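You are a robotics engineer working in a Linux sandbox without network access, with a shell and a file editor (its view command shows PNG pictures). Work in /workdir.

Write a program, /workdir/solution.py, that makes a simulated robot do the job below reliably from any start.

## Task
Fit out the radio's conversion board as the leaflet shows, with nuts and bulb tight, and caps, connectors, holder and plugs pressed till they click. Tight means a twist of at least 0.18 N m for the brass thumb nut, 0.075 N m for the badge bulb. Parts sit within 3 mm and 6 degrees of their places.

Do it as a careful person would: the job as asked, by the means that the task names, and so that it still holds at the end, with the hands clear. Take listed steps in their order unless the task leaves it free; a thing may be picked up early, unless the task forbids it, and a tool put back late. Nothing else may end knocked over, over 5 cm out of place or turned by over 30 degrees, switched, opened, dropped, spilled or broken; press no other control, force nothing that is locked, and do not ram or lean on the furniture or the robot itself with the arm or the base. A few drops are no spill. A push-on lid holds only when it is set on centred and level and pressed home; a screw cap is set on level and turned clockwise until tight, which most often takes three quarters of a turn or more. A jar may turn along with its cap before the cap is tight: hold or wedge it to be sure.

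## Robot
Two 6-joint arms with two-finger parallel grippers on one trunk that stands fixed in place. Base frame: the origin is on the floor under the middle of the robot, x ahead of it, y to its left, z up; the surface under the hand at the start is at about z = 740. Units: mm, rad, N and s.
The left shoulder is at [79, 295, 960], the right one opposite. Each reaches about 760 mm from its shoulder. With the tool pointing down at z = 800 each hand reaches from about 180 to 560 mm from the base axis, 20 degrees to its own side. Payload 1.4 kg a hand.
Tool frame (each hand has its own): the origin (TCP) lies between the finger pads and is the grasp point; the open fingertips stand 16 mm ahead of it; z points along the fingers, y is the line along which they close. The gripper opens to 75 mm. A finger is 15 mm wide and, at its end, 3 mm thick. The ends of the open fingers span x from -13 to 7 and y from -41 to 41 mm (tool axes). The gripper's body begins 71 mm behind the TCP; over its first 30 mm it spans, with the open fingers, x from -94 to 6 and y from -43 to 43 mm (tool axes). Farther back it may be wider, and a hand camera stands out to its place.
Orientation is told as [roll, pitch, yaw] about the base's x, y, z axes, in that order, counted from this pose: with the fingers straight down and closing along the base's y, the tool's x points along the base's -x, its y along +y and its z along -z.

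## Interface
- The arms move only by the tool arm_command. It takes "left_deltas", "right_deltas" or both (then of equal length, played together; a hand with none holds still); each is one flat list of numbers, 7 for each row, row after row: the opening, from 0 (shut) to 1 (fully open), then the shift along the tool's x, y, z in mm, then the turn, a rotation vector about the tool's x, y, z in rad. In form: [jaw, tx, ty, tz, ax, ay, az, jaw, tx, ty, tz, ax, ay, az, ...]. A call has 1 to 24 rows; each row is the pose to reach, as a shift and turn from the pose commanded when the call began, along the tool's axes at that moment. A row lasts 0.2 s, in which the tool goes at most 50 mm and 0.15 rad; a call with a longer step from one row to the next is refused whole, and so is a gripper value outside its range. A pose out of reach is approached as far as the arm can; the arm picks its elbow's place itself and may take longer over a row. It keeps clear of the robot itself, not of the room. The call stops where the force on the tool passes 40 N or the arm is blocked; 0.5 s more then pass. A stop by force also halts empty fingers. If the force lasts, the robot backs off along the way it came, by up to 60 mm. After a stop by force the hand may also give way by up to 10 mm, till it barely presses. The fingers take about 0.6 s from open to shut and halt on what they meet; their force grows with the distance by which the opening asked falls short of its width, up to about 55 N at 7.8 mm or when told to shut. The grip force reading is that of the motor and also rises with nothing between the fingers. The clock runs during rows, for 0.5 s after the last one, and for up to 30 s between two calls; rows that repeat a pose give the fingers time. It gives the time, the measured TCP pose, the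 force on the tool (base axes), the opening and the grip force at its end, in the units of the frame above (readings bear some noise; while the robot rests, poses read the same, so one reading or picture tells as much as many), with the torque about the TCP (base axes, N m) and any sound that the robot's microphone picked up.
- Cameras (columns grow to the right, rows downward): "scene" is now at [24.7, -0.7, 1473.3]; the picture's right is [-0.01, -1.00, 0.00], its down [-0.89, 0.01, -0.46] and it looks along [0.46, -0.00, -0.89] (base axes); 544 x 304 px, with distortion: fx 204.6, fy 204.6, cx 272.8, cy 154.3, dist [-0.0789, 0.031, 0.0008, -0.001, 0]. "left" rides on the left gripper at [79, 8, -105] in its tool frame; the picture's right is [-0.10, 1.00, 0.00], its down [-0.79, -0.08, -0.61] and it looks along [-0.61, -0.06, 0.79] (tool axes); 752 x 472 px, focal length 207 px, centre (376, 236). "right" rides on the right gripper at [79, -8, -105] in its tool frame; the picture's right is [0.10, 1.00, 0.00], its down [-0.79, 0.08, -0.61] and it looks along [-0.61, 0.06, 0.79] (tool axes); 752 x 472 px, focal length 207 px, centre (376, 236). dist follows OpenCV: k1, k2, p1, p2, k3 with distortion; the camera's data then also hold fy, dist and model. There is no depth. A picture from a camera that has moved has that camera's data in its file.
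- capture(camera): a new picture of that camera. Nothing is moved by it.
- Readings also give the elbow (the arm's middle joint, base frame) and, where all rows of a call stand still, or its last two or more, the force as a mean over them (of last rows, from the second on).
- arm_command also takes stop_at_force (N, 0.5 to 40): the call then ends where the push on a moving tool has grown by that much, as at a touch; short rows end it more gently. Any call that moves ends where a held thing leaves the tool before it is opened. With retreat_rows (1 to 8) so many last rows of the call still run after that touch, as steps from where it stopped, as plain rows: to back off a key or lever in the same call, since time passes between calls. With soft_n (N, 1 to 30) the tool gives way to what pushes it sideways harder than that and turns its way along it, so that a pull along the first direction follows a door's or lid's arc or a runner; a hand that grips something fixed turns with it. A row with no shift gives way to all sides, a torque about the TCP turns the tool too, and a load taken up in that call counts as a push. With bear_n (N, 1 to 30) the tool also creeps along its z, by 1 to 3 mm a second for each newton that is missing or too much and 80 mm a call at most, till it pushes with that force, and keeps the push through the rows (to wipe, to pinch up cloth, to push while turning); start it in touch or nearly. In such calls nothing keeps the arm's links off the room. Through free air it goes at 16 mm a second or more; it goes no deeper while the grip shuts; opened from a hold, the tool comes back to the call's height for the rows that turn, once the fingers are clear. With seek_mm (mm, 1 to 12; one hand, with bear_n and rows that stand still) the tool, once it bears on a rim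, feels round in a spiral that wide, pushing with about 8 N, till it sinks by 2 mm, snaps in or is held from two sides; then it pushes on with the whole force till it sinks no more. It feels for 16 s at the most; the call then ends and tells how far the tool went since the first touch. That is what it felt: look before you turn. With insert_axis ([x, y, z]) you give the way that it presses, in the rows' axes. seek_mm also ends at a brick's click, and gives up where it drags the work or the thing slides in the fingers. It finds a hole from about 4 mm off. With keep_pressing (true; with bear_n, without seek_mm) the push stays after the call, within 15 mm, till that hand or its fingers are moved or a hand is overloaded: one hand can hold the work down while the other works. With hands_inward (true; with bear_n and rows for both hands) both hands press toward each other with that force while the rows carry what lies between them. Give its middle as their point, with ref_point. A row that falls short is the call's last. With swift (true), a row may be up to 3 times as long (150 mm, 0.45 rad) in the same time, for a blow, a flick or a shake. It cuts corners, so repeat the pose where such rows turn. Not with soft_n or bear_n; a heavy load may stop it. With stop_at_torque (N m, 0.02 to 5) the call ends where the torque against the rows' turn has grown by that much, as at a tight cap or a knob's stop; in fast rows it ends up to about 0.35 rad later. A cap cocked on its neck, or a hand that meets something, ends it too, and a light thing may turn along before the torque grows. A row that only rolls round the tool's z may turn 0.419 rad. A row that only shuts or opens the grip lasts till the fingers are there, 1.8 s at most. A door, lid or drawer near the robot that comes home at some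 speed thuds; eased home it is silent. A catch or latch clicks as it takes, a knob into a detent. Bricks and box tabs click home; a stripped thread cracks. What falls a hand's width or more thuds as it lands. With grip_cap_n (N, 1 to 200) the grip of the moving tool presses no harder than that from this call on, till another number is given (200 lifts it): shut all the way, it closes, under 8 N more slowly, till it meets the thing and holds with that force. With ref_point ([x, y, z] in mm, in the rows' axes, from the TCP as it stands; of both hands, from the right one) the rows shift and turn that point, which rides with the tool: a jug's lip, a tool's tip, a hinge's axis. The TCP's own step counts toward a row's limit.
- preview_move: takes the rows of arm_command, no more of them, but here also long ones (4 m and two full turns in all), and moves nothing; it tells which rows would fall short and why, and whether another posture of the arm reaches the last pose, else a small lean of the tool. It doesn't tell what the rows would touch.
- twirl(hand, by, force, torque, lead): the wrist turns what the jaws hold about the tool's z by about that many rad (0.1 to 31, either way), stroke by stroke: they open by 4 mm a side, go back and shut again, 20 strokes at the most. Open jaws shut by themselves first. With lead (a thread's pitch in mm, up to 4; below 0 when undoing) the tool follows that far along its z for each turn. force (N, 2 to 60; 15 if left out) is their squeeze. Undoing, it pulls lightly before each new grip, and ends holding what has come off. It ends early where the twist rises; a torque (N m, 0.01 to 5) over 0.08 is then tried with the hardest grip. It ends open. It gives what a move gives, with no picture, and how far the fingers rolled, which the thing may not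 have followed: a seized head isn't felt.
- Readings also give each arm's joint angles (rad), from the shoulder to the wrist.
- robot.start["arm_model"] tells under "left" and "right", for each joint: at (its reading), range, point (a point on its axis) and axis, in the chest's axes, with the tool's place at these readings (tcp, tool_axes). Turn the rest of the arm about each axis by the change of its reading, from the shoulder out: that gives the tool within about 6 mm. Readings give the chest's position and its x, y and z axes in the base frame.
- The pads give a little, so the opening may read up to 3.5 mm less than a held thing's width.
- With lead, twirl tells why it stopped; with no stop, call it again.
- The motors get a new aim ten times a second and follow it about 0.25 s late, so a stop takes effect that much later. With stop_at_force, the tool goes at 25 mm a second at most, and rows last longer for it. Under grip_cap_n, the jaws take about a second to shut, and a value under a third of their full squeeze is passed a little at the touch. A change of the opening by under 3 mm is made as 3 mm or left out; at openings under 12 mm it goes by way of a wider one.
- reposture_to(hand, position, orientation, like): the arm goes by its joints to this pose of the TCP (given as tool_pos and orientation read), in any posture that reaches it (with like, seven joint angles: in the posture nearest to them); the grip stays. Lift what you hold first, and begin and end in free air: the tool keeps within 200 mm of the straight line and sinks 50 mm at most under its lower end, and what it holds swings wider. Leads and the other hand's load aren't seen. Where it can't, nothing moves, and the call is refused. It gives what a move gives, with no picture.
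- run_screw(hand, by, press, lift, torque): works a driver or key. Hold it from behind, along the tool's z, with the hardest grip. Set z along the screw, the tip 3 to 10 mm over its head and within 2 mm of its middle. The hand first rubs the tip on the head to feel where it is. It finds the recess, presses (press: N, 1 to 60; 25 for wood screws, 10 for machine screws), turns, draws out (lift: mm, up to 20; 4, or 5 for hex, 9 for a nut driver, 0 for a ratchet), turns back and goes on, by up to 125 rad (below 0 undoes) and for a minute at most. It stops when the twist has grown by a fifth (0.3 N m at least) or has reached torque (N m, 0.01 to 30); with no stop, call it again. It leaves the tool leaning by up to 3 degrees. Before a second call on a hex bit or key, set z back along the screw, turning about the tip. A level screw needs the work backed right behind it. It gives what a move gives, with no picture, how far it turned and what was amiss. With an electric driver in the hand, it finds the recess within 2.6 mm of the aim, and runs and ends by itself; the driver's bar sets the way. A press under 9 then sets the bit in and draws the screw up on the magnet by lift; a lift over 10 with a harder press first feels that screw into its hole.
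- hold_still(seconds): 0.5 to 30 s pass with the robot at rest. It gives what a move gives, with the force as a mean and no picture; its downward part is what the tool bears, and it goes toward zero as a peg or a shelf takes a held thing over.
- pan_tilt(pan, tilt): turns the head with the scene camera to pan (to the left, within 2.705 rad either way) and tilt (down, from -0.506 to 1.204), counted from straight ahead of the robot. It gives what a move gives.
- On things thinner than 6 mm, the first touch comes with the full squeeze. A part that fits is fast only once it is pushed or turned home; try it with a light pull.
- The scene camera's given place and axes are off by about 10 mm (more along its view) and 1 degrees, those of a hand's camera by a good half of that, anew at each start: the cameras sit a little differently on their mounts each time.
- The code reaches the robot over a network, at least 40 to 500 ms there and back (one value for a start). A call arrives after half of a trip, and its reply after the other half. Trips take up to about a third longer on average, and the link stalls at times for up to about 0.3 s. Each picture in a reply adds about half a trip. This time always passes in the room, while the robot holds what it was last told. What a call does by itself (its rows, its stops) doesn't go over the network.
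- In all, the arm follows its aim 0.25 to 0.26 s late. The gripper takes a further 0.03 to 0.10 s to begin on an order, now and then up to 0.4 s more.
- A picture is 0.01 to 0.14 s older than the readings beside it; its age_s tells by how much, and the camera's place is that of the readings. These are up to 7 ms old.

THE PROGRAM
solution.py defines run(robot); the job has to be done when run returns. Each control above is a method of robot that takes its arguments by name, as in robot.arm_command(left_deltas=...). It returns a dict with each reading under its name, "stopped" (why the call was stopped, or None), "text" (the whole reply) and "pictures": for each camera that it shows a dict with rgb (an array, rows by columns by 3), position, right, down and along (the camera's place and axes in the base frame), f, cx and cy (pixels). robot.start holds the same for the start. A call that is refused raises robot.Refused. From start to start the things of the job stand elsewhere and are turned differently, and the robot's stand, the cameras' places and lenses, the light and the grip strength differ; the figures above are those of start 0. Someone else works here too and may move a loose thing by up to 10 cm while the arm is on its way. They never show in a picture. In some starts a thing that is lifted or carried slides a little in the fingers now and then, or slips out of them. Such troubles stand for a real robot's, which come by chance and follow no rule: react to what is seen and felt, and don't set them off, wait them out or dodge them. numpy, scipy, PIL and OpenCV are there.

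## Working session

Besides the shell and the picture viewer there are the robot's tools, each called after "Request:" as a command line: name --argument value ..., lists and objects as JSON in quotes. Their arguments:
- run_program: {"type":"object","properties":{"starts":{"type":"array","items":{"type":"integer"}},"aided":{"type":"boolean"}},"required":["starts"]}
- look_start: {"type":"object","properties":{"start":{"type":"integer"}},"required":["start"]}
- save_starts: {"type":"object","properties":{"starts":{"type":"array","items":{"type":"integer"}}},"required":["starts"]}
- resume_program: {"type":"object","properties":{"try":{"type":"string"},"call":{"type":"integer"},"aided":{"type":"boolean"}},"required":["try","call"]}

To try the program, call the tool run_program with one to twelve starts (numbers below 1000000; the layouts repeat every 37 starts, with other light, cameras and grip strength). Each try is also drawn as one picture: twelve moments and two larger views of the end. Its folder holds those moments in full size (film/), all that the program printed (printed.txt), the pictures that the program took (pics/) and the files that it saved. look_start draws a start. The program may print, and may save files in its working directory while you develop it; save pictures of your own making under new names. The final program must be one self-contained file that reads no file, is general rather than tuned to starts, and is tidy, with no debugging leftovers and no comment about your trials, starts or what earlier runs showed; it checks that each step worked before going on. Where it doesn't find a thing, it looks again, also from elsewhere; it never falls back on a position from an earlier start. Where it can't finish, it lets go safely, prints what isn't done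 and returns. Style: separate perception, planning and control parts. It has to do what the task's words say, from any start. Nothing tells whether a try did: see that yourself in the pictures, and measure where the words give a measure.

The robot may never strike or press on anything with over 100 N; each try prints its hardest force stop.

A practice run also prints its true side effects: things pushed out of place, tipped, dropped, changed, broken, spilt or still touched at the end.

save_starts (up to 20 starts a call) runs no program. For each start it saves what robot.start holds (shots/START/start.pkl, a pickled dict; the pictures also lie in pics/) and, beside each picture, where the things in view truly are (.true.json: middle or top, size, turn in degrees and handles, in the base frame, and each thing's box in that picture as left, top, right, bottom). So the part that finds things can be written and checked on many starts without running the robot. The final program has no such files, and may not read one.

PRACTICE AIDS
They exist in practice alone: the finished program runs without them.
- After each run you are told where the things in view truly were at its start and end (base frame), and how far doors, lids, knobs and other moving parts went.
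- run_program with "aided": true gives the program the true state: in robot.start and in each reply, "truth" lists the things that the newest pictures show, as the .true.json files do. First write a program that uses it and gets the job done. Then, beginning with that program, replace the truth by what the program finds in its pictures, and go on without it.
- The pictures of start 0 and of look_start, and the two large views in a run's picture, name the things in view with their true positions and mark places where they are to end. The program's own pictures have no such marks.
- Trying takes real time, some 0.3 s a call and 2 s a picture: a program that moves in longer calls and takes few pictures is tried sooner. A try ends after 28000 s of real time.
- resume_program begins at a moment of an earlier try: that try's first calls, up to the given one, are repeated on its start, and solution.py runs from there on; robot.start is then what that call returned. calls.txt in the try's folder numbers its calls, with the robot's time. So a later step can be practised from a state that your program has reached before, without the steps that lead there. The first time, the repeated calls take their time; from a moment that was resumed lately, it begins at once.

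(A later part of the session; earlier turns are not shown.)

View /workdir/runs/035_start5/film.png

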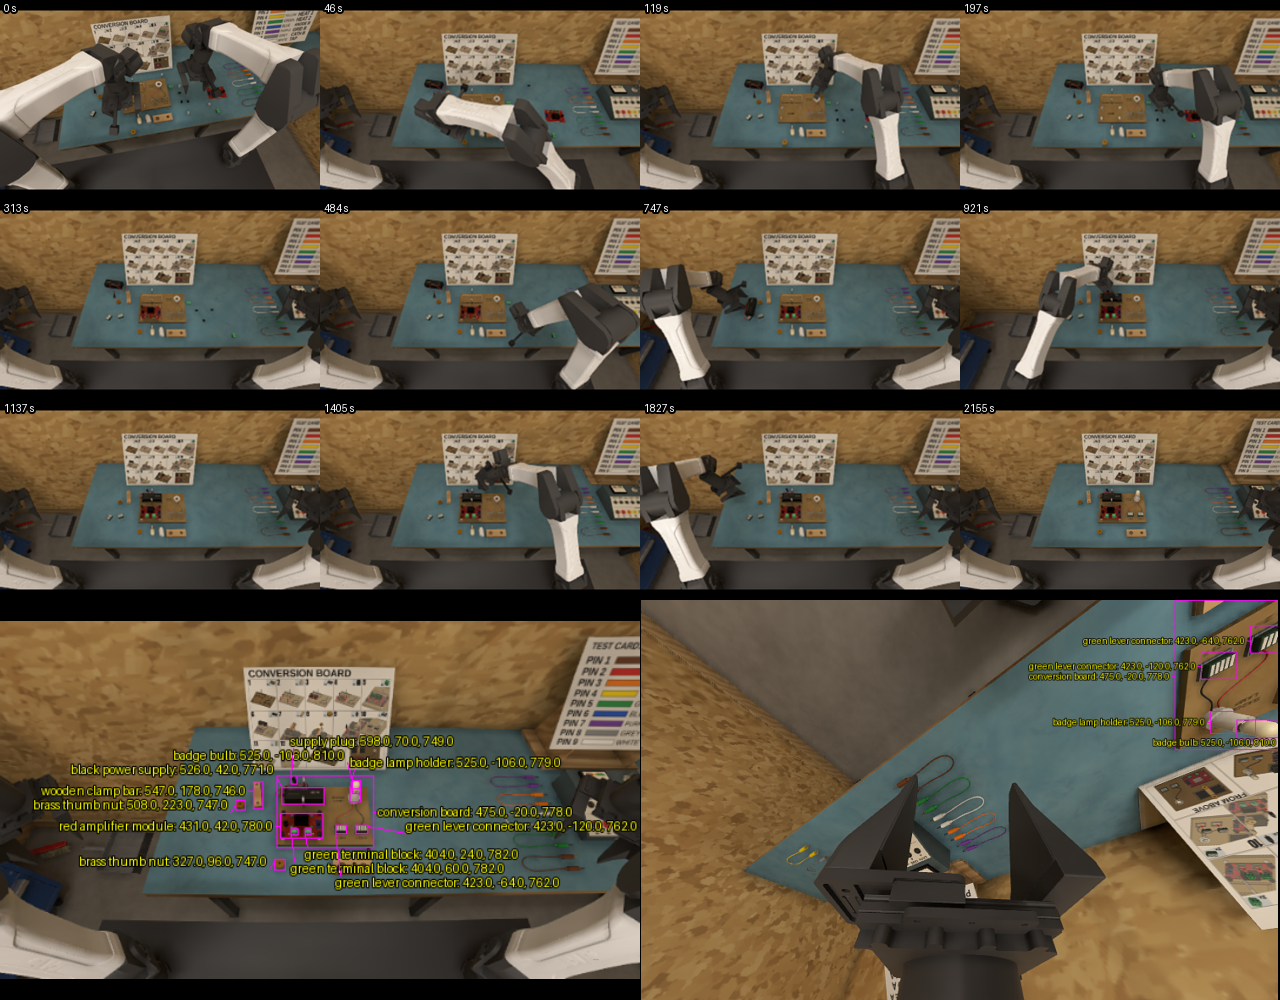

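```bash
cd /workdir && cat src/f_planning.py
```

```text
# ======================================================================================
# Planning
# ======================================================================================

class Trouble(Exception):
    """A step did not go as planned; it may be tried again."""


YAWS, TILTS = np.arange(24) * 15 * DEG, np.arange(-60, 71, 5) * DEG
PICK_PLAY, RELEASE_PLAY, STROKE_PLAY = 14.0, 7.0, 10.0  # how much wider than the part the fingers open
STROKE_STEP = 7.5 * DEG
BEST_TILT = -8 * DEG    # the camera sees little of a place when it is tilted down toward the bench


@dataclass
class Grasps:
    """All ways to hold a kind: the tool's pose in the part's frame, width and cost."""
    tool: np.ndarray
    width: np.ndarray
    cost: np.ndarray


@cache
def distance_to(kind):
    """A function that looks up how far points in a kind's frame are from it."""
    step, low = max(kind.radius / 60, 0.8), kind.low - 15
    last = np.ceil((kind.high + 15 - low) / step).astype(int)
    grid = low + step * np.moveaxis(np.indices(last + 1), 0, -1)
    field = reduce(np.minimum, (s.distance(grid) for s in kind.solids if s.bulky))

    def distance(points):
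        cells = np.moveaxis((points - low) / step, -1, 0)
        inside = np.array([c.clip(0, n) for c, n in zip(cells, last)])
        return ndimage.map_coordinates(field, inside, order=1) + step * norm(cells - inside, axis=0)

    return distance


def room_round(kind, tools, balls):
    """For each tool pose in a part's frame, how far its balls stay from the part."""
    return (distance_to(kind)(apply(tools, balls[:, :3])) - balls[:, 3]).min(-1)


@cache
def grasps_of(kind):
    found = []
    for grip in kind.grips:
        balls = gripper_balls(grip.width + RELEASE_PLAY)
        for depth in np.arange(grip.depth, 14.1, 2)[:3]:
            for yaw in (np.array([0, 180]) + 90 * (grip.axis == "x")) * DEG:
                R = tool_axes(yaw, np.arange(-180, 180, 5) * DEG)
                tools = pose(R, grip.point - depth * R[:, :, 2])
                cost = 0.04 * (depth - grip.depth) + 0.005 * abs(grip.point[0])
                found += [(tool, grip.width, cost) for tool in tools[room_round(kind, tools, balls) > 1]]
    return Grasps(*map(np.array, zip(*found)))


def in_line(kind, M, tool, gap):
    """The pose into which the fingers have turned a part that lay at M, going by their gap."""
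    for grip in kind.grips:
        axis, closing = M[:3, "xy".index(grip.axis)], tool[:3, 1]
        if abs(grip.width - gap) < 4 and abs(axis[2]) < 0.5:
            turn = Rotation.align_vectors(closing * np.sign(axis @ closing), axis)[0].as_rotvec()
            return twist(np.r_[0, 0, 0, turn], apply(tool, (0, 0, 10))) @ M
    return M


def spins(kind, M):
    """The poses in which a thing is the same as at M."""
    turns = kind.turns or (len(YAWS) if abs(M[2, 2]) > 0.7 else 1)
    return M @ pose(rot("z", np.arange(turns) * 2 * np.pi / turns))


def leans_of(kind):
    """Poses, from its place, in which a part may be let go there: level or leaning on an edge."""
    angles = np.arange(-kind.lean, kind.lean + 0.01, 5 * DEG)
    edges = np.outer(-np.sign(angles.round(3)), (0, kind.high[1] - 3, 0))
    R = rot("x", angles)
    return pose(R, edges * (1 - 0.45 * abs(angles))[:, None] - (R @ edges[..., None])[..., 0])


def aligned(kind, M, like):
    """Of the poses in which a thing is the same as at M, the one next to `like`."""
    R = M[:3, :3].T @ like[:3, :3]
    spin = np.arctan2(R[1, 0] - R[0, 1], R[0, 0] + R[1, 1])
    if kind.turns:
        spin = np.round(spin * kind.turns / (2 * np.pi)) * 2 * np.pi / kind.turns
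    return M @ pose(rot("z", spin))


def tilt_of(R):
    return np.arctan2(-R[..., 2, 0], -R[..., 2, 2])


def lowest(tools, balls):
    return (tools[..., 2, :3] @ balls[:, :3].T - balls[:, 3]).min(-1) + tools[..., 2, 3]


def line(A, B, step=12.0):
    """Poses on the straight way from A to B, without A."""
    move = untwist(B @ inv(A), A[:3, 3])
    n = int(max(norm(move[:3]), 200 * norm(move[3:])) / step) + 1
    return np.array([twist(move * (i + 1) / n, A[:3, 3]) @ A for i in range(n)])


@dataclass
class Leg:
    """One pick and place; `start` and `end` are poses of the part."""
    arm: Arm
    start: np.ndarray
    grasp: np.ndarray           # the tool's pose in the part's frame
    gap: float                  # of the open fingers
    width: float = None         # of the part between them; None if that will show only then
    end: np.ndarray = None
    lean: np.ndarray = None     # if the end is the part's place: its pose there when it is let go
    trailing: bool = False      # whether the part's cord lay stretched out behind it


class RimSearch:
    """Where an opening lies from where it was seen, given the spots at which it was missed."""
    SPOTS = np.mgrid[-6:6.1:0.5, -6:6.1:0.5].reshape(2, -1).T

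    def __init__(self, capture, doubt):
        self.capture, self.aim = capture, np.zeros(2)
        self.odds = (1 + (self.SPOTS @ inv(1.5 * doubt + 0.8 * np.eye(2)) * self.SPOTS).sum(1) / 6) ** -4

    def _catches(self, at):
        return np.exp(-(norm(self.SPOTS - at, axis=-1) / self.capture) ** 3)

    def missed(self, at):
        self.odds *= 1 - 0.85 * self._catches(at)
        self.aim = self.SPOTS[(self._catches(self.SPOTS[:, None]) @ self.odds).argmax()]


class Planner:
    """Finds grasps, regrasps, viewpoints and paths in a scene."""
    FAR = 20.0                      # clearances are not told apart beyond this
    HOISTED = (0.15, 1.35, 1.4)     # shoulder, elbow and wrist with the hand raised high

    def __init__(self, scene):
        self.scene, self.arms = scene, list(scene.arms.values())
        self.dice, self.setbacks = np.random.default_rng(0), []     # tool poses at which a step failed
        self.reserved = []      # kinds that count as standing on the board

    def blur(self, shape):
        """Noise for costs, so that a way which has failed is not taken again and again."""
        return 0.15 * len(self.setbacks) * self.dice.random(shape)

    # ---- what the arms can do

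    def clearance(self, tools, balls, but=()):
        """For each tool pose, how far the balls that it carries stay from all things."""
        x, y, z = centres = (tools[:, :3, :3] @ balls[:, :3].T + tools[:, :3, 3:]).swapaxes(0, 1).astype("f4")
        room = np.minimum((np.maximum(x - TRUNK_FRONT, z - TRUNK_TOP) - balls[:, 3]).min(1), self.FAR)
        top = np.where(x > self.scene.leaflet.pose[0, 3] - 80, LEAFLET.high[2], 105)
        which, ball = np.nonzero(z - balls[:, 3] < TABLE + top + self.FAR)
        points, radii = centres[:, which, ball], balls[ball, 3].astype("f4")
        obstacles = [(t.kind, t.pose) for t in self.scene.things if t not in but and not t.held]
        for kind, M in obstacles + [(kind, self.scene.board.pose) for kind in self.reserved]:
            corners, close = apply(M, kind.corners), np.arange(len(radii))
            for k in (1, 0, 2):
                beyond = abs(points[k, close] - (corners[:, k].min() + corners[:, k].max()) / 2)
                close = close[beyond - radii[close] < np.ptp(corners[:, k]) / 2 + self.FAR]
            local = apply(inv(M), points[:, close].T)
            np.minimum.at(room, which[close], distance_to(kind)(local) - radii[close])
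        return room

    def costs(self, tools, gap, lift=0.0, but=(), margin=1.5, floor=TABLE + 1.0, spare=0.03):
        """How awkward each tool pose is for either arm; infinite where it cannot be taken."""
        balls = gripper_balls(gap)
        room = np.array([np.minimum(arm.reach(tools)[1], arm.reach(shifted(tools, lift * UP))[1])
                         for arm in self.arms])
        usable = (room.max(0) > spare) & (lowest(tools, balls) > floor)
        free = np.zeros(len(tools))
        free[usable] = self.clearance(tools[usable], balls, but)
        cost = 0.6 * np.exp(-np.maximum(free - margin, 0) / 2.5)
        cost = cost + 0.4 * np.exp(-np.maximum(room, -0.1) / 0.1) + 1.5 * np.exp(-np.maximum(room, 0) / 0.035)
        for M in self.setbacks:
            cost += np.exp(-(((tools - M)[:, :3] / (0.7, 0.7, 0.7, 60)) ** 2).sum((1, 2)))
        return np.where((room > spare) & usable & (free > margin), cost, np.inf)

    def can_take(self, arm, tool, width, thing):
        """Whether the arm reaches a pose with the thing, and its fingers have room there."""
        balls = gripper_balls(width)
        return (arm.reach(tool)[1] > -0.05 and lowest(tool, balls) > TABLE - 8
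                and self.clearance(tool[None], balls, [thing])[0] > -3)

    def hemmed_in(self, thing, fittings):
        """Whether a part can hardly be taken, or will be harder to take with the fittings in place."""
        grasps, loose = grasps_of(thing.kind), [t for t in self.scene.parts if t.loose]
        tools = (spins(thing.kind, squared(thing))[:, None] @ grasps.tool).reshape(-1, 4, 4)
        tools = tools[(abs(tools[:, 2, 1]) < 0.1) & (abs(tilt_of(tools)) < 61 * DEG)]
        costs = []
        for self.reserved in (fittings, self.reserved):
            cost = self.costs(tools, grasps.width.min() + PICK_PLAY, 30, loose, 5) + 0.5 * tilt_of(tools) ** 2
            costs.append(cost.min(initial=np.inf))
        return not costs[0] < costs[1] + 0.3

    # ---- getting a part from where it lies to its place

    def _holds(self, thing, tools, extra, play, lift, tilt_cost):
        """Of tool poses by choice and grasp: for each arm and grasp the least cost and its choice."""
        grasps = grasps_of(thing.kind)
        cost = np.full((2,) + tools.shape[:2], np.inf)
        level = (abs(tools[..., 2, 1]) < 0.36) & (abs(tilt_of(tools)) < TILTS[-1])
        for width in set(grasps.width):
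            some = level & (grasps.width == width)
            cost[:, some] = np.maximum(*[self.costs(tools[some], width + p, lift, [thing]) for p in (0, play)])
        steep = np.maximum(abs(tilt_of(tools)) - 35 * DEG, 0) / (15 * DEG)
        cost += tilt_cost * (((tilt_of(tools) - BEST_TILT) / (45 * DEG)) ** 2 + 2 * steep ** 2) + extra
        return cost.min(1), cost.argmin(1)

    def _room_on_mat(self, thing):
        """For each cell of the mat, how far it is from anything but the thing."""
        scene = self.scene
        bare = scene.mat | scene.footprint(thing.kind, thing.pose, 10) & thing.loose
        for other in scene.things:
            if other is not thing:
                bare &= ~scene.footprint(other.kind, other.pose, 3)
        bare &= abs(scene.CELLS[..., 1] - scene.board.pose[1, 3]) < 440
        bare &= (scene.CELLS[..., 0] > TRUNK_FRONT + 50) | (abs(scene.CELLS[..., 1]) > 200)
        if thing.kind is PLUG:
            cords = scene.CELLS - scene.cord_end[:2]
            bare &= (norm(cords, axis=-1) < 230) & (cords @ scene.board.pose[:2, 0] < 0)
        elif thing.kind in (BAR, NUT, LEVER, HOLDER, BULB):
            bare &= ~scene.footprint(CORD_ARCH, scene.board.pose, 30)
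        return ndimage.distance_transform_edt(np.pad(bare, 1))[1:-1, 1:-1] * scene.CELL

    def _room_at(self, room, xy):
        cells = (xy - self.scene.CELLS[0, 0]) / self.scene.CELL
        return ndimage.map_coordinates(room, np.moveaxis(cells, -1, 0), order=1)

    def _free_spots(self, thing, axes):
        """Spots on the bare mat, and by spot, axes and yaw the cost of laying the thing there."""
        scene, kind, room = self.scene, thing.kind, self._room_on_mat(thing)
        near = np.min([norm(scene.CELLS - shoulder(arm.side)[:2], axis=-1) for arm in self.arms], axis=0) < 660
        spots, left = [], room * near
        while left.max() > min((kind.high - kind.low)[:2]) / 2 + 14:
            spots.append(scene.CELLS[np.unravel_index(left.argmax(), left.shape)])
            left[norm(scene.CELLS - spots[-1], axis=-1) < 45] = 0
        spots = np.reshape(spots, (-1, 2))
        outlines = apply(kind.resting(rot("z", YAWS) @ axes[:, None], (0, 0)), kind.hull)[..., :2]
        gaps = self._room_at(room, spots[:, None, None, None] + outlines).min(-1)
        return spots, np.where(gaps > 9, np.exp(-gaps / 8), np.inf)

    @staticmethod
    def _layings(kind):
        """Axes in which a part may be let go on the mat, with the rest that it then takes."""
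        rests = [R for R in kind.rests if R is kind.rests[0] or R is UPRIGHT]
        layings = [(R, k, 0.0) for k, R in enumerate(rests)]
        layings += [(R @ rot(grip.axis, share * kind.self_righting), k, 0.5 * share ** 2)
                    for k, R in enumerate(rests) for grip in kind.grips for share in (-1, -0.6, 0.6, 1)
                    if kind.self_righting and abs(R[2, "xy".index(grip.axis)]) < 0.5]
        return len(rests), *map(np.array, zip(*layings))

    def _stopovers(self, thing, axes):
        """Spots, and the cost of holding the part there by arm, spot, laying, yaw and grasp."""
        kind, grasps = thing.kind, grasps_of(thing.kind)
        spots, crowding = self._free_spots(thing, axes)
        tools = kind.resting(axes, (0, 0))[:, None] @ grasps.tool
        gap = grasps.width.max() + PICK_PLAY
        usable = ((abs(tools[..., 2, 1]) < 0.01) & (abs(tilt_of(tools)) < 61 * DEG)
                  & (lowest(tools, gripper_balls(gap)) > TABLE + 1))
        height = np.median(tools[usable][:, 2, 3])
        grid = pose(tool_axes(YAWS[:, None], TILTS), np.c_[spots, np.full(len(spots), height)][:, None, None])
        table = self.costs(grid.reshape(-1, 4, 4), gap, 30, [thing], min(3 + kind.radius / 4, 10), TABLE - 6, 0.08)
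        table = table.reshape((2,) + grid.shape[:3]).astype("f4") + 0.1 * TILTS.astype("f4") ** 2
        yaw = np.round(np.arctan2(-tools[..., 0, 1], tools[..., 1, 1]) / YAWS[1]).astype(int)
        tilt = abs(tilt_of(tools)[..., None] - TILTS).argmin(-1)
        cost = table[:, :, (yaw[:, None] + np.arange(len(YAWS))[:, None]) % len(YAWS), tilt[:, None]]
        return spots, cost + (np.where(usable, 0, np.inf)[:, None] + crowding[..., None]).astype("f4")

    def next_leg(self, thing, goal):
        """The first leg of the cheapest way to the goal, over regrasps on the mat if need be."""
        kind, grasps = thing.kind, grasps_of(thing.kind)
        starts, goals, leans = spins(kind, squared(thing)), spins(kind, goal), leans_of(kind)
        goals, leans = np.repeat(goals, len(leans), 0), np.tile(leans, (len(goals), 1, 1))
        pick, start = self._holds(thing, starts[:, None] @ grasps.tool, 0, PICK_PLAY, 30, 0.1)
        put, end = self._holds(thing, (goals @ leans)[:, None] @ grasps.tool, 3 * abs(leans[:, 2, 1:2]), RELEASE_PLAY,
                               kind.entry + kind.approach, kind.tilt_cost)
        if np.isinf(put.min()):
            raise Trouble(f"the place of the {kind.name} is out of reach")
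        own = 1 + grasps.cost + self.blur(pick.shape)
        onward = put
        if np.isfinite(pick.min()) and (pick + own + put).min() > put.min() + 2.2:
            rests, axes, settles, risk = self._layings(kind)
            spots, stop = self._stopovers(thing, axes)
            for _ in range(3):
                value = (stop[:, :, :rests] + (own + onward).astype("f4")[:, None, None, None]).min((0, 4))
                if not kind.turns:
                    upright = axes[:rests, 2, 2] > 0.9
                    value[:, upright] = value[:, upright].min(-1, keepdims=True)
                via = stop + (value[:, settles] + risk[:, None]).astype("f4")[..., None]
                onward = np.minimum(put, via.min((1, 2, 3), initial=np.inf))
        total = pick + own + onward
        a, g = np.unravel_index(total.argmin(), total.shape)
        if np.isinf(total[a, g]):
            return self.haul(thing)
        width = grasps.width[g]
        leg = Leg(self.arms[a], starts[start[a, g]], grasps.tool[g], width + PICK_PLAY, width, goals[end[a, g]])
        if put[a, g] <= onward[a, g]:
            leg.lean = leans[end[a, g]]
        else:
            spot, laying, yaw = np.unravel_index(via[a, ..., g].argmin(), via.shape[1:4])
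            leg.end = kind.resting(rot("z", YAWS[yaw]) @ axes[laying], spots[spot])
        return leg

    def haul(self, thing):
        """A leg that pinches a part at any angle at all, only to bring it within easy reach."""
        level = tool_axes(np.arange(0, 360, 5)[:, None] * DEG, np.r_[-40:34:10, 34:60:2] * DEG).reshape(-1, 3, 3)
        best = np.inf, None
        for lean in np.r_[0, 8, 16, 22:45:4] * DEG:
            if best[0] > 4 * np.sin(lean) ** 2 + 1.2:
                axes = (level @ rot("x", np.unique([-lean, lean]))[:, None]).reshape(-1, 3, 3)
                best = min(best, self._pinch(thing, axes), key=lambda pair: pair[0])
        if best[1] is None:
            raise Trouble(f"the {thing.kind.name} is out of reach")
        return best[1]

    def _pinch(self, thing, R):
        """The cost and the leg of the best pinch with the tool's axes among R."""
        kind, start, width = thing.kind, squared(thing), min(grip.width for grip in thing.kind.grips)
        ideal = np.array([pose(R, apply(start, grip.point) - grip.depth * R[:, :, 2]) for grip in kind.grips])
        shallow, short = -(13 - kind.grips[0].depth) * R[:, :, 2], -np.clip(kind.radius / 4, 3.5, 12) * R[:, :, 2] * (1, 1, 0)
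        tools = np.array([shifted(ideal, by) for by in (0, shallow, shallow + short)])
        some = np.max([arm.reach(tools)[1] for arm in self.arms], axis=0) > -0.03
        some[some] = room_round(kind, inv(start) @ tools[some], gripper_balls(FULL_GAP)[::12]) > 1
        tools, ideal = tools[some], np.broadcast_to(ideal, tools.shape)[some]
        best = np.inf, None
        for gap in np.linspace(width + PICK_PLAY, FULL_GAP, 5):
            balls = gripper_balls(gap)
            lift = TABLE + np.maximum(1.2 - 3 * abs(tools[:, 2, 1]) - lowest(tools, gripper_balls(width)),
                                      -5 - lowest(tools, balls))
            lifted = shifted(tools, np.outer(np.clip(lift, 0, 5), UP))
            room = room_round(kind, inv(start) @ lifted, balls)
            bite = distance_to(kind)(apply(inv(start) @ lifted, PAD_POINTS)).min(1)
            good = (room > 1) & (lift < 5.2) & (bite < 0.65 * distance_to(kind)(np.array([kind.grips[0].point])))
            fits = lifted[good]
            cost = (self.costs(fits, gap, 25, [thing], -2, TABLE - 5.5, -0.03) + 2 * np.exp(-room[good] / 3) + gap / 100
                    + 0.3 * tilt_of(fits) ** 2 + 4 * fits[:, 2, 1] ** 2 + self.blur((2, len(fits)))
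                    + 0.03 * norm(fits - ideal[good], axis=(1, 2)) + 0.3 * np.maximum(bite[good] + 5, 0)
                    + bool(kind.turns) * kind.radius / 15 * (1 - abs(fits[:, :3, 1] @ start[:3, :3]).max(1)))
            if cost.min(initial=np.inf) < best[0]:
                a, k = np.unravel_index(cost.argmin(), cost.shape)
                best = cost.min(), Leg(self.arms[a], start, inv(start) @ fits[k], gap)
        return best

    def resting_place(self, thing, leg):
        """Where a held part can be laid as it lay, within easy reach; at worst where it came from."""
        start, arm = leg.start, leg.arm
        spots, crowding = self._free_spots(thing, start[None, :3, :3])
        ends = thing.kind.resting(rot("z", YAWS) @ start[:3, :3], spots[:, None]).reshape(-1, 4, 4)
        cost = self.costs(ends @ leg.grasp, leg.width + PICK_PLAY, 30, [thing], 3, TABLE - 6)[self.arms.index(arm)]
        cost += np.maximum(norm(ends[:, :2, 3] - shoulder(arm.side)[:2], axis=1) - 430, 0) / 150
        cost -= 0.5 * (thing.kind is SUPPLY) * ends[:, :3, 0] @ self.scene.board.pose[:3, 0]
        cost += 2 * crowding.ravel() + norm(ends[:, :3, 3] - start[:3, 3], axis=1) / 1000 + self.blur(cost.shape)
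        return start if np.isinf(cost.min(initial=np.inf)) else ends[cost.argmin()]

    # ---- working on a part that is in its place

    def stroke(self, thing, seat):
        """An arm, the tool's poses in the seat's frame for one clockwise stroke, and the width."""
        grasps = grasps_of(thing.kind)
        tilts = tilt_of(grasps.tool)
        some = np.flatnonzero((abs(tilts) < 61 * DEG) & (grasps.tool[:, 1, 1] > 0.9))
        tools = pose(rot("z", -np.arange(0, 2 * np.pi - 0.01, STROKE_STEP)))[:, None] @ grasps.tool[some]
        width = grasps.width[0]
        cost = np.maximum(*[self.costs(seat @ tools.reshape(-1, 4, 4), width + play, 12, [thing])
                            for play in (0, STROKE_PLAY)]).reshape((2,) + tools.shape[:2])
        own = grasps.cost[some] + 0.5 * tilts[some] ** 2 + self.blur((2, 1, len(some)))
        best = np.inf, None
        for steps in (18, 15, 12, 9, 7, 5, 3, 2):
            total = sum(np.roll(cost, -k, 1) for k in range(steps + 1)) / (steps + 1) + own + 8 / steps
            a, first, g = np.unravel_index(total.argmin(), total.shape)
            if total[a, first, g] < best[0]:
                best = total[a, first, g], (self.arms[a], np.roll(tools[:, g], -first, 0)[:steps + 1], width)
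        if best[1] is None:
            raise Trouble(f"no way to turn the {thing.kind.name}")
        return best[1]

    def poke(self, thing, seat):
        """An arm, the tool's pose in the seat's frame with its shut fingers on top of the part,
        and the point of the tool that touches."""
        R = tool_axes(YAWS[:, None], TILTS).reshape(-1, 3, 3)
        tips = np.array([(FINGER_FRONT, 0, FINGER[0, 0]), (FINGER[0, 1], 0, FINGER[0, 0])])
        points = np.exp(-(R[:, 2] @ tips.T)) @ tips / np.exp(-(R[:, 2] @ tips.T)).sum(1, keepdims=True)
        tools = pose(R, thing.kind.high[2] * UP - (R @ points[..., None])[..., 0])
        cost = self.costs(seat @ tools, 0, 30, [thing]) + tilt_of(R) ** 2 + self.blur((2, len(R)))
        a, k = np.unravel_index(cost.argmin(), cost.shape)
        if np.isinf(cost[a, k]):
            raise Trouble(f"no way to press on the {thing.kind.name}")
        return self.arms[a], tools[k], points[k]

    # ---- looking and travelling

    def viewpoint(self, point, distance, arm=None, sight=-UP):
        """An arm and a tool pose from which its camera sees the point along about `sight`."""
        rays = unit(np.array([(x, 0, 1) for x in (-0.3, -0.1, 0.05)]))
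        R = tool_axes(YAWS[:, None], np.arange(-20, 51, 10) * DEG).reshape(-1, 1, 3, 3)
        reaches = np.array([1, 1.15, 1.35, 1.7, 2.2])[:, None, None]
        looks = (R @ rays[..., None])[..., 0] + 0 * reaches[..., None]
        tools = pose(R, point - looks * distance * reaches[..., None] - R @ CAMERA_AT).reshape(-1, 4, 4)
        cost = self.costs(tools, FULL_GAP, margin=12, floor=TABLE + 25)
        cost += (1.5 * np.log(reaches) + 1.5 * (1 - looks @ sight) + 0.15 * (rays[:, 0] + 0.3)).ravel()
        cost += self.blur(cost.shape)
        for row, other in zip(cost, self.arms):
            row += 0.06 * norm(other.reach(tools)[0] - other.q, axis=1) + (np.inf if arm not in (None, other) else 0)
        sights = apply(tools, CAMERA_AT) - point
        bodies = [t.body for t in self.scene.things if norm(t.middle - point) > 5]
        cost += 2.0 * (cast(point + 6 * UP, unit(sights), bodies)[0] < norm(sights, axis=1))
        a, k = np.unravel_index(cost.argmin(), cost.shape)
        if np.isinf(cost[a, k]):
            raise Trouble("there is no viewpoint")
        return self.arms[a], tools[k]

    @staticmethod
    def raised(arm, M, balls, level):
        """M lifted till all balls are over the level, and drawn into reach if need be."""
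        return arm.within_reach(shifted(M, max(level - lowest(M, balls), 0) * UP))

    def path(self, arm, target, balls):
        """Readings that lead the tool up, across over everything, and down to the target."""
        here = arm.pose
        for level in TABLE + np.array([45, 75, 110, 150, 200, 260]):
            tops = [self.raised(arm, M, balls, level) for M in (here, target)]
            if arm.reach(np.array(tops))[1].min() < 0:
                continue
            q0, q1 = (arm.joints_for(top) for top in tops)
            across = np.linspace(q0, q1, int(abs(q1 - q0).max() / 0.03) + 2)[1:]
            tools = np.array([arm.pose_at(q) for q in across])
            ends = self.clearance(np.array([here, target]), balls).min()
            if (lowest(tools, balls).min() > TABLE + 40
                    and self.clearance(tools, balls).min() > (14 if level < TABLE + 150 else min(ends, 8) - 1)):
                up, down = line(here, tops[0]), line(tops[1], target)
                return [*map(arm.joints_for, up), *across, *map(arm.joints_for, down)]
        raise Trouble("no free path")

    def lead_in(self, arm, target, balls, supply, trailing):
        """Readings that take the supply to a spot from which its cord will trail behind it to
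        the target, or None where it will anyway. Across the board the cord has to hang free."""
        here, there = supply.pose, target @ supply.local
        outward = -unit(there[:3, 0] * (1, 1, 0))
        crossing = (there[:3, 3] - here[:3, 3]) @ outward > 40 and self.scene.on_board((here + there)[:3, 3] / 2)
        straight = trailing and here[:3, 0] @ there[:3, 0] > 0.65 and not self.setbacks
        if not crossing and (straight or not self.scene.on_board(there[:3, 3])):
            return None
        heights = (250, 215, 180, 145) if crossing else (65, 80, 100)
        angles, ranks = (a.ravel() for a in np.meshgrid(np.arange(-90, 91, 15) * DEG, range(len(heights))))
        root, ways = apply(there, CORD_ROOT), rot("z", angles) @ outward
        tools = shifted(target, 160 * ways - 35 * outward + np.outer(TABLE + np.take(heights, ranks) - root[2], UP))
        cords = root + np.array([110, 140, 170])[:, None, None] * ways
        cost = np.exp(-self._room_at(self._room_on_mat(supply), cords[..., :2]) / 15).sum(0) * crossing
        cost += 0.3 * angles ** 2 + 0.35 * ranks + 2 * self.blur(cost.shape)
        cost += 9 * (arm.reach(tools)[1] < 0.01) + 9 * (self.clearance(tools, balls) < 12)
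        if cost.min() > 8:
            return None
        if not crossing:
            return self.path(arm, tools[cost.argmin()], balls)
        up = [*map(arm.joints_for, line(arm.pose, self.raised(arm, arm.pose, balls, TABLE + 110)))]
        down = arm.joints_for(tools[cost.argmin()])
        return [*up, *(np.r_[q[0], self.HOISTED, q[4:]] for q in (up[-1], down)), down]


def squared(thing):
    """The pose of a thing with its small errors of lean taken out."""
    M = settled(thing.kind, thing.pose)
    return shifted(M, thing.middle - apply(M, thing.kind.middle))
```

```bash
cd /workdir && cat src/e_scene.py; cat dev/lg.sh dev/ms.sh; head -30 dev/sw.py dev/sy.py dev/sx.py
```

```text
class Scene:
    """Everything that is known about the bench, kept up to date from the hand cameras."""
    CELL = 5.0
    CELLS = np.stack(np.meshgrid(np.arange(130, 850, CELL), np.arange(-720, 720, CELL), indexing="ij"), -1)
    AT_REST = np.array([20, 20, 0.2, 0.6 * DEG, 0.6 * DEG, 20 * DEG])

    def __init__(self, start):
        self.belief = Belief()
        self.arms = {name: Arm(self.belief, name, start) for name in ("left", "right")}
        self.board, self.leaflet = Thing(self.belief, BOARD), Thing(self.belief, LEAFLET)
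        self.parts, self.board_missed = [], False
        self.mat = np.zeros(self.CELLS.shape[:2], bool)

    @property
    def things(self):
        return [t for t in (self.board, self.leaflet, *self.parts) if t.known]

    @property
    def cord_end(self):
        """Where the cord leaves the power supply once that is in its tray."""
        return apply(self.board.pose, CORD_ROOT + (*TRAY_AT, BOARD_TOP))

    def loose(self, kind):
        return [t for t in self.parts if t.kind is kind and t.loose]

    def missing(self):
        return [k for k in LOOSE_KINDS if sum(t.kind is k for t in self.things) < k.count]

    def spare(self, kind):
        """A thing of that kind that stands for nothing yet."""
        thing = next((t for t in self.parts if t.kind is kind and not t.known), None)
        if thing is None:
            thing = Thing(self.belief, kind)
            self.parts.append(thing)
        return thing

    def overview(self, picture):
        """Places board and leaflet roughly from the head camera; tells whether both were seen."""
        view = View(picture, camera_pose(picture))
        (board_score, board), (leaflet_score, leaflet) = find_board(view), find_leaflet(view)
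        if board_score > 0.5 and leaflet_score > 0.35:
            self.board.put(self._as_before(board), [15, 15, 0.05, 1e-4, 1e-4, 2.5 * DEG])
            self.leaflet.put(leaflet, [7, 12, 0.05, 1e-4, 1e-4, 2 * DEG], self.board)
            self.leaflet.hand_to(None)
        return board_score > 0.5 and leaflet_score > 0.35

    def _as_before(self, M):
        """Of the two ways round of the board's outline, the one in which the board was known."""
        turned = self.board.known and M[:3, 0] @ self.board.pose[:3, 0] < 0
        return M @ pose(rot("z", np.pi * turned))

    def view_from(self, arm, picture):
        view = View(picture, arm.pose @ arm.mount)
        view.arm = arm
        return view

    def bodies_around(self, view, but=()):
        """The grippers and all things in the picture, bar some."""
        bodies = [b for arm in self.arms.values() if arm not in but
                  for b in gripper_bodies(arm.pose, arm.gap)]
        return bodies + [t.body for t in self.things if t not in but and self.in_view(view, t)]

    @staticmethod
    def in_view(view, thing):
        middle = thing.middle
        return view.shows(view.project(middle), -thing.kind.radius / view.pixel_size(middle))

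    def footprint(self, kind, M, margin):
        """The cells of the mat under a thing at M and within a margin round it."""
        local = apply(inv(M), np.dstack([self.CELLS, np.full(self.mat.shape, apply(M, kind.middle)[2])]))
        return np.maximum(kind.low - local, local - kind.high).max(-1) < margin

    def on_board(self, point):
        return bool((abs(apply(inv(self.board.pose), point)) < BOARD.high)[:2].all())

    def floor_under(self, point):
        return TABLE + BOARD_TOP * self.on_board(point)

    # ---- following what is known

    def measure(self, view, thing, slack=np.zeros(6), axes=np.eye(3), reach=16):
        """Fits a thing that may have moved by `slack` to the picture. Gives the fit and a
        function that adopts it, or None where too little of the thing shows."""
        if not self.in_view(view, thing):
            return None, None
        middle, noise, both = thing.middle, picture_noise(view, thing), np.kron(np.eye(2), axes)
        A = adjoint(pose(p=-middle)) @ (thing.jacobian() - view.arm.jacobian(camera=True))
        spread = self.belief.spread(A) + noise + both @ np.diag(np.square(slack)) @ both.T
        family = [thing] + [t for t in self.things if t.rides_on(thing)]
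        others = self.bodies_around(view, family + [view.arm] * (thing.kind is OPEN_FINGERS))
        doubt = search_reach(view, middle, thing.kind.radius, spread)
        move = rough_move(view, thing.pose, spread) if thing is self.board and doubt > 1.5 * reach else np.zeros(6)
        reach = min(doubt, reach)
        fit = fit_model(view, [t.body for t in family], others, middle, spread, reach, move, 0.8)
        if fit and fit.share < 0.72 and reach < 10 and thing.kind in (BOARD, AMP) and not thing.held:
            wide = fit_model(view, [t.body for t in family], others, middle, 9 * spread, 10, move, 0.8)
            fit = wide if wide and wide.share > fit.share + 0.03 else fit

        def adopt():
            thing.loosen(slack, axes)
            self.belief.update(A, fit.H, fit.g, noise)
            view.camera = view.arm.pose @ view.arm.mount
            return True

        return (fit, adopt) if fit and fit.count >= min(0.5 * thing.kind.radius + 6, 100) else (None, None)

    def track(self, view, thing, slack=0.0, share=0.5, surprise=50, **search):
        """True if the thing is about where it was believed, False if not, None if unseen."""
        turn = min(slack / thing.kind.radius, 15 * DEG)
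        fit, adopt = self.measure(view, thing, [slack, slack, 0, 0, 0, turn], **search)
        return fit and bool(fit.share > share and fit.surprise < surprise) and adopt()

    def track_board(self, view):
        """Follows the board, and searches the whole picture where it is not found."""
        found = self.track(view, self.board, 0.15, 0.45, 20)
        if found is not None:
            found = bool(found or self.track(view, self.board, 2.5, 0.48) or self.track(view, self.board, 40, 0.6)
                         or self.track(view, self.board, 0.15, 0.3, 6))
            self.board_missed = not found
        return found

    def track_around(self, view, but):
        """Gets the camera's bearings from the board and the other things near by."""
        self.track_board(view)
        for thing in self.parts:
            if thing.loose and thing is not but and view.pixel_size(thing.middle) < 0.06 * thing.kind.radius + 0.4:
                self.track(view, thing, 0.3, 0.6, 16)

    def track_held(self, view, thing):
        """Follows a part in the fingers, which may be as it was, have slid down or have turned too."""
        closing = view.arm.pose[:3, 1]
        level = unit(np.cross(closing, UP))
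        axes, best, adopt, points = np.c_[level, closing, np.cross(level, closing)], 0.45, None, 0
        noise = 1 / thing.kind.radius   # of a share, as small parts have few edge points
        for aside, down, turn, handicap in ((0, 0, 0, 0), (0.6, 5, 0.7, 0.04 + noise), (1.5, 6, 6, 0.08 + 2.4 * noise)):
            fit, then = self.measure(view, thing, [aside, 0, down, 0, turn * DEG, 0], axes)
            if fit and fit.count > 0.7 * points:
                merit = fit.share - handicap - 0.1 * np.log(max(fit.surprise / 6, 1))
                points = max(points, fit.count)
                if merit > best:
                    best, adopt = merit, then
            if best > 0.68:
                break
        return adopt and adopt()

    def track_fingers(self, view):
        """The wide open fingers tell how the camera sits on its gripper."""
        fingers = self.spare(OPEN_FINGERS)
        fingers.put(view.arm.pose, np.full(6, 1e-4), view.arm)
        found = self.track(view, fingers, share=0.55)
        fingers.known = False
        return found

    # ---- finding what is not

    def survey(self, view, grain=1.9):
        """Follows, forgets and finds the loose things that show in pixels finer than `grain`."""
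        self.track_board(view)
        self.track(view, self.leaflet, share=0.4)
        doubted = []
        for thing in sorted(self.parts, key=lambda t: -t.kind.radius):
            if thing.loose and view.pixel_size(thing.middle) < grain:
                tracked, pixel = self.track(view, thing, 0.5), view.pixel_size(thing.middle)
                colours = self._colours_at(view, thing)
                if colours is not None and (not tracked or pixel < 0.8 * thing.grain):
                    doubted.append((thing, tracked or colours > 0.4 and pixel > 0.9 * thing.grain))
        for thing, _ in doubted:
            thing.known = False
        strange = unlike_mat(view.log)
        found = self._search(view, strange, grain)
        for thing, plausible in doubted:
            twin = next((f for f in found if overlap(f[:2], (thing.kind, thing.pose))), None)
            if twin is None:
                thing.known = bool(plausible)
            elif twin[0] is thing.kind and (view.pixel_size(thing.middle) < 1.1 * thing.grain or not plausible):
                self._settle(view, thing, twin[1])
                found = [f for f in found if f is not twin]
            elif plausible and view.pixel_size(thing.middle) > thing.grain:
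                thing.known = True
                found = [f for f in found if f is not twin]
        for kind, M in found:
            self._settle(view, self.spare(kind), M)
        self._chart_mat(view, strange)

    def _settle(self, view, thing, M):
        thing.put(M, self.AT_REST)
        thing.grain, thing.inspected = view.pixel_size(thing.middle), False
        thing.known = bool(self.track(view, thing, reach=5))

    def _colours_at(self, view, thing):
        """The share of the thing's place that shows its colours; None unless in plain sight."""
        own = silhouette(view, [thing.body], 0)
        sight = norm(thing.middle - view.eye)
        nearer = [b for b in self.bodies_around(view, [thing, self.board, self.leaflet])
                  if norm(b[1][:3, 3] - view.eye) < sight + 20]
        seen = own & ~silhouette(view, nearer, 2)
        if seen.sum() < max(0.75 * own.sum(), 25) or not view.shows(view.project(thing.middle), 15):
            return None
        return np.mean(np.min([mismatch(view.log[seen], c) for c in thing.kind.palette], axis=0) < 0.8)

    def _search(self, view, strange, grain):
        """Kinds and poses that explain the patches of colour which no known thing covers."""
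        found, wanted = [], self.missing()
        known = [(t.kind, t.pose) for t in self.parts if t.loose]
        bodies = self.bodies_around(view)
        slab = silhouette(view, [(BOARD.solids[:1], self.board.pose)], 2)
        fittings = [(BOARD.solids[1:], M) if solids is BOARD.solids else (solids, M) for solids, M in bodies]
        hidden = silhouette(view, fittings, 2)
        strange = np.where(slab, np.minimum(strange, mismatch(view.log, MDF)), strange)
        for palette in dict.fromkeys(kind.palette for kind in LOOSE_KINDS):
            unlike = np.min([mismatch(view.log, colour) for colour in palette], axis=0)
            for tolerance in (0.9, 0.25):
                for blob in blobs((unlike < tolerance) & (unlike < strange) & ~hidden):
                    spot = view.on_level(blob.mean(0), TABLE + 10)
                    floor = self.floor_under(view.on_level(blob.mean(0), TABLE + BOARD_TOP + 6))
                    kinds = [k for k in LOOSE_KINDS if k.palette == palette and (floor == TABLE or k in wanted)]
                    plain = view.pixel_size(spot) < grain and self._on_bench(spot) and view.shows(blob, 2).all()
                    match = plain and recognise(view, kinds, blob, hidden, floor, bodies)
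                    if match and not any(overlap(match, other) for other in found + known):
                        found.append(match)
                        bodies.append((match[0].solids, match[1]))
                        hidden = hidden | silhouette(view, bodies[-1:], 2)
        return found

    def _on_bench(self, spot):
        x, y = spot[:2] - self.board.pose[:2, 3]
        return -290 < x < 250 and -545 < y < 480

    def _chart_mat(self, view, strange):
        points = np.dstack([self.CELLS, np.full(self.mat.shape, TABLE)])
        uv = view.project(points)
        seen = view.shows(uv) & (norm(points - view.eye, axis=-1) < 2 * (view.eye[2] - TABLE))
        u, v = uv[seen].astype(int).T
        bare = cv2.dilate(strange, np.ones((3, 3), "u1"))[v, u] < 0.95
        self.mat[seen] = np.where(silhouette(view, self.bodies_around(view), 4)[v, u], self.mat[seen], bare)


def recognise(view, kinds, blob, hidden, floor, others):
    """Tries the ways in which the kinds could make this blob; gives the best kind and pose."""
    tried, matches = [], []

    def attempt(kind, M, share):
        if any(k is kind and angle_between(kind, M, N) < 35 * DEG for k, N in tried):
            return
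        tried.append((kind, M))
        middle, slack = apply(M, kind.middle), 2.5 + 0.06 * kind.radius
        spread = np.diag(np.square([slack, slack, 1, 1 * DEG, 1 * DEG, 12 * DEG]))
        fit = fit_model(view, [(kind.solids, M)], others, middle, spread,
                        min(search_reach(view, middle, kind.radius, spread), 12))
        if fit and fit.count >= 14 and fit.share > share:
            matches.append((kind, twist(fit.move, middle) @ M, fit.share))

    def best():
        points = np.vstack([apply(M, kind.corners) for kind, M, _ in matches])
        return min(matches, key=lambda m: np.log(shading_error(view, (m[0].solids, m[1]), others, points)) - 0.8 * m[2])

    guesses = [(score, kind, M) for kind in kinds for score, M in guess_poses(view, kind, blob, hidden, floor)]
    guesses.sort(key=lambda guess: -guess[0])
    for score, kind, M in guesses:
        if score > max(0.45, guesses[0][0] - 0.17) and len(tried) < 8:
            attempt(kind, M, 0.48)
    if not matches:
        return None
    kind, M, _ = favourite = best()
    tried, matches = [(kind, M)], [favourite]
    outline = np.vstack([solid.corners for solid in kind.solids if solid.sharp])
    pivot = apply(M, (outline.min(0) + outline.max(0)) / 2)
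    for turn in (np.pi, np.pi / 2, -np.pi / 2)[:3 if kind.radius < 16 else 1]:
        attempt(kind, twist(np.r_[0, 0, 0, turn * UP], pivot) @ M, 0.36)
    M = best()[1]
    rest = settled(kind, M, floor)
    seen, middle = apply(M, kind.middle), apply(rest, kind.middle)
    return kind, shifted(rest, view.on_level(view.project(seen), middle[2]) - middle)


def overlap(a, b):
    """Whether two things, each a kind and a pose, lie in the same place."""
    def inside(kind, M, other, N):
        point = apply(inv(N) @ M, kind.middle)
        return ((point > other.low - 3) & (point < other.high + 3)).all()
    return inside(*a, *b) or inside(*b, *a)


def angle_between(kind, M, N):
    """The least turn that makes a thing at M look as it would at N."""
    R = M[:3, :3].T @ N[:3, :3]
    if not kind.turns:
        return np.arccos(np.clip(R[2, 2], -1, 1))
    same = rot("z", np.arange(kind.turns) * 2 * np.pi / kind.turns)
    return Rotation.from_matrix(R @ same).magnitude().min()


def settled(kind, M, floor=TABLE):
    """The resting pose next to M."""
    up = M[2, :3]
    if not kind.turns and abs(up[2]) < 0.7:
        R = rot("z", np.arctan2(M[1, 2], M[0, 2])) @ ON_SIDE
    else:
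        k = abs(up).argmax()
        R = Rotation.align_vectors(UP, M[:3, k] * np.sign(up[k]))[0].as_matrix() @ M[:3, :3]
    return kind.resting(R, apply(M, kind.middle)[:2], floor)


#!/bin/bash
# lg.sh RUN from to : compact log between two call numbers
awk -v a=$2 -v b=$3 '/^[0-9]+ /{n=$1} n>=a&&n<=b' $(ls -d /workdir/runs/$1* | awk "{print length,\$0}" | sort -n | head -1 | cut -d" " -f2)/log.txt | grep -v "^[0-9]* capture" | sed -E 's/array\(//; s/ +/ /g; s/<fit\b//; s/<set_in//; s/, +/ /g; s/ M \[[^]]*\]/ /;s/\[ /[/g' | cut -c1-${4:-150}
#!/bin/bash
# ms.sh RUN from to : legs, sightings, contacts
awk -v a=$2 -v b=$3 '/^[0-9]+ /{n=$1; if($0!~/capture/) last=$0} n>=a&&n<=b { if(/LEG|TROUBLE|SLID|RESTS|POKED|STEP/) print n,$0; if(/seen/) seen=n" "$0; if(/   at /) at=$0; if(/MISSED|let_go/&&/MISSED|open</){ l=(/MISSED/)?last:prev; sub(/.*\] F/,"F",l); sub(/stops so.*/,"",l); print (/MISSED/?"MISS":"IN"),seen,"|",at,l } } /^[0-9]+ /{if($0!~/capture|open</) prev=$0}' $(ls -d /workdir/runs/$1* | awk "{print length,\$0}" | sort -n | head -1 | cut -d" " -f2)/log.txt | sed -E 's/ +/ /g; s/\[ /[/g; s/ sd \[[^]]*\]//' | cut -c1-${4:-210}
==> dev/sw.py <==
"""sw.py RUN:n:span ... : plain + overlay panels"""
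from sv import *
ps=[]
for a in sys.argv[1:]:
    r,n,span=a.split(':'); p=panel(r,n,float(span),440); ps.append(p)
cv2.imwrite('/workdir/v/a.png',grid(ps,3))

==> dev/sy.py <==
"""sy.py RUN:n,n ... : whole pictures with the believed edges"""
from sv import *
ps=[]
for a in sys.argv[1:]:
    r,ns=a.split(':')
    for n in ns.split(','):
        s,im,v=load(r,n); al=[(pk.KN[k].solids,M) for k,M,h in s['things']]; g=gripper_bodies(s['tool'],s['gap']); b=gam(im,.75)
        for i in range(len(al)):
            e=Edges.__new__(Edges); e.view=v; P,_=e._visible_points([al[i]]+al[:i]+al[i+1:]+g)
            for p in (v.project(P)-.5) if len(P) else []: cv2.circle(b,tuple(np.round(p*16).astype(int).tolist()),7,(0,0,255) if s['things'][i][2] else (0,255,0),-1,cv2.LINE_AA,4)
        cv2.putText(b,f'{r[-7:]}:{n}',(4,16),0,.55,(255,255,255),1); ps.append(b)
cv2.imwrite('/workdir/v/a.png',grid(ps,2))

==> dev/sx.py <==
"""sx.py KIND span RUN:n,n ... : crops round the nearest thing of a kind, plain + overlay"""
from sv import *
kind,span=sys.argv[1],float(sys.argv[2]); ps=[]
for a in sys.argv[3:]:
    r,ns=a.split(':')
    for n in ns.split(','):
        s,im,v=load(r,n); c=[apply(M,pk.KN[k].middle) for k,M,h in s['things'] if k.startswith(kind)]
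        aim=apply(s['tool'],(0,0,12)); at=min(c,key=lambda p:norm(v.project(p)-v.centre)/200+norm(p-v.eye)/60)
        ps.append(panel(r,n,span,220,at))
cv2.imwrite('/workdir/v/a.png',grid(ps,6))
```

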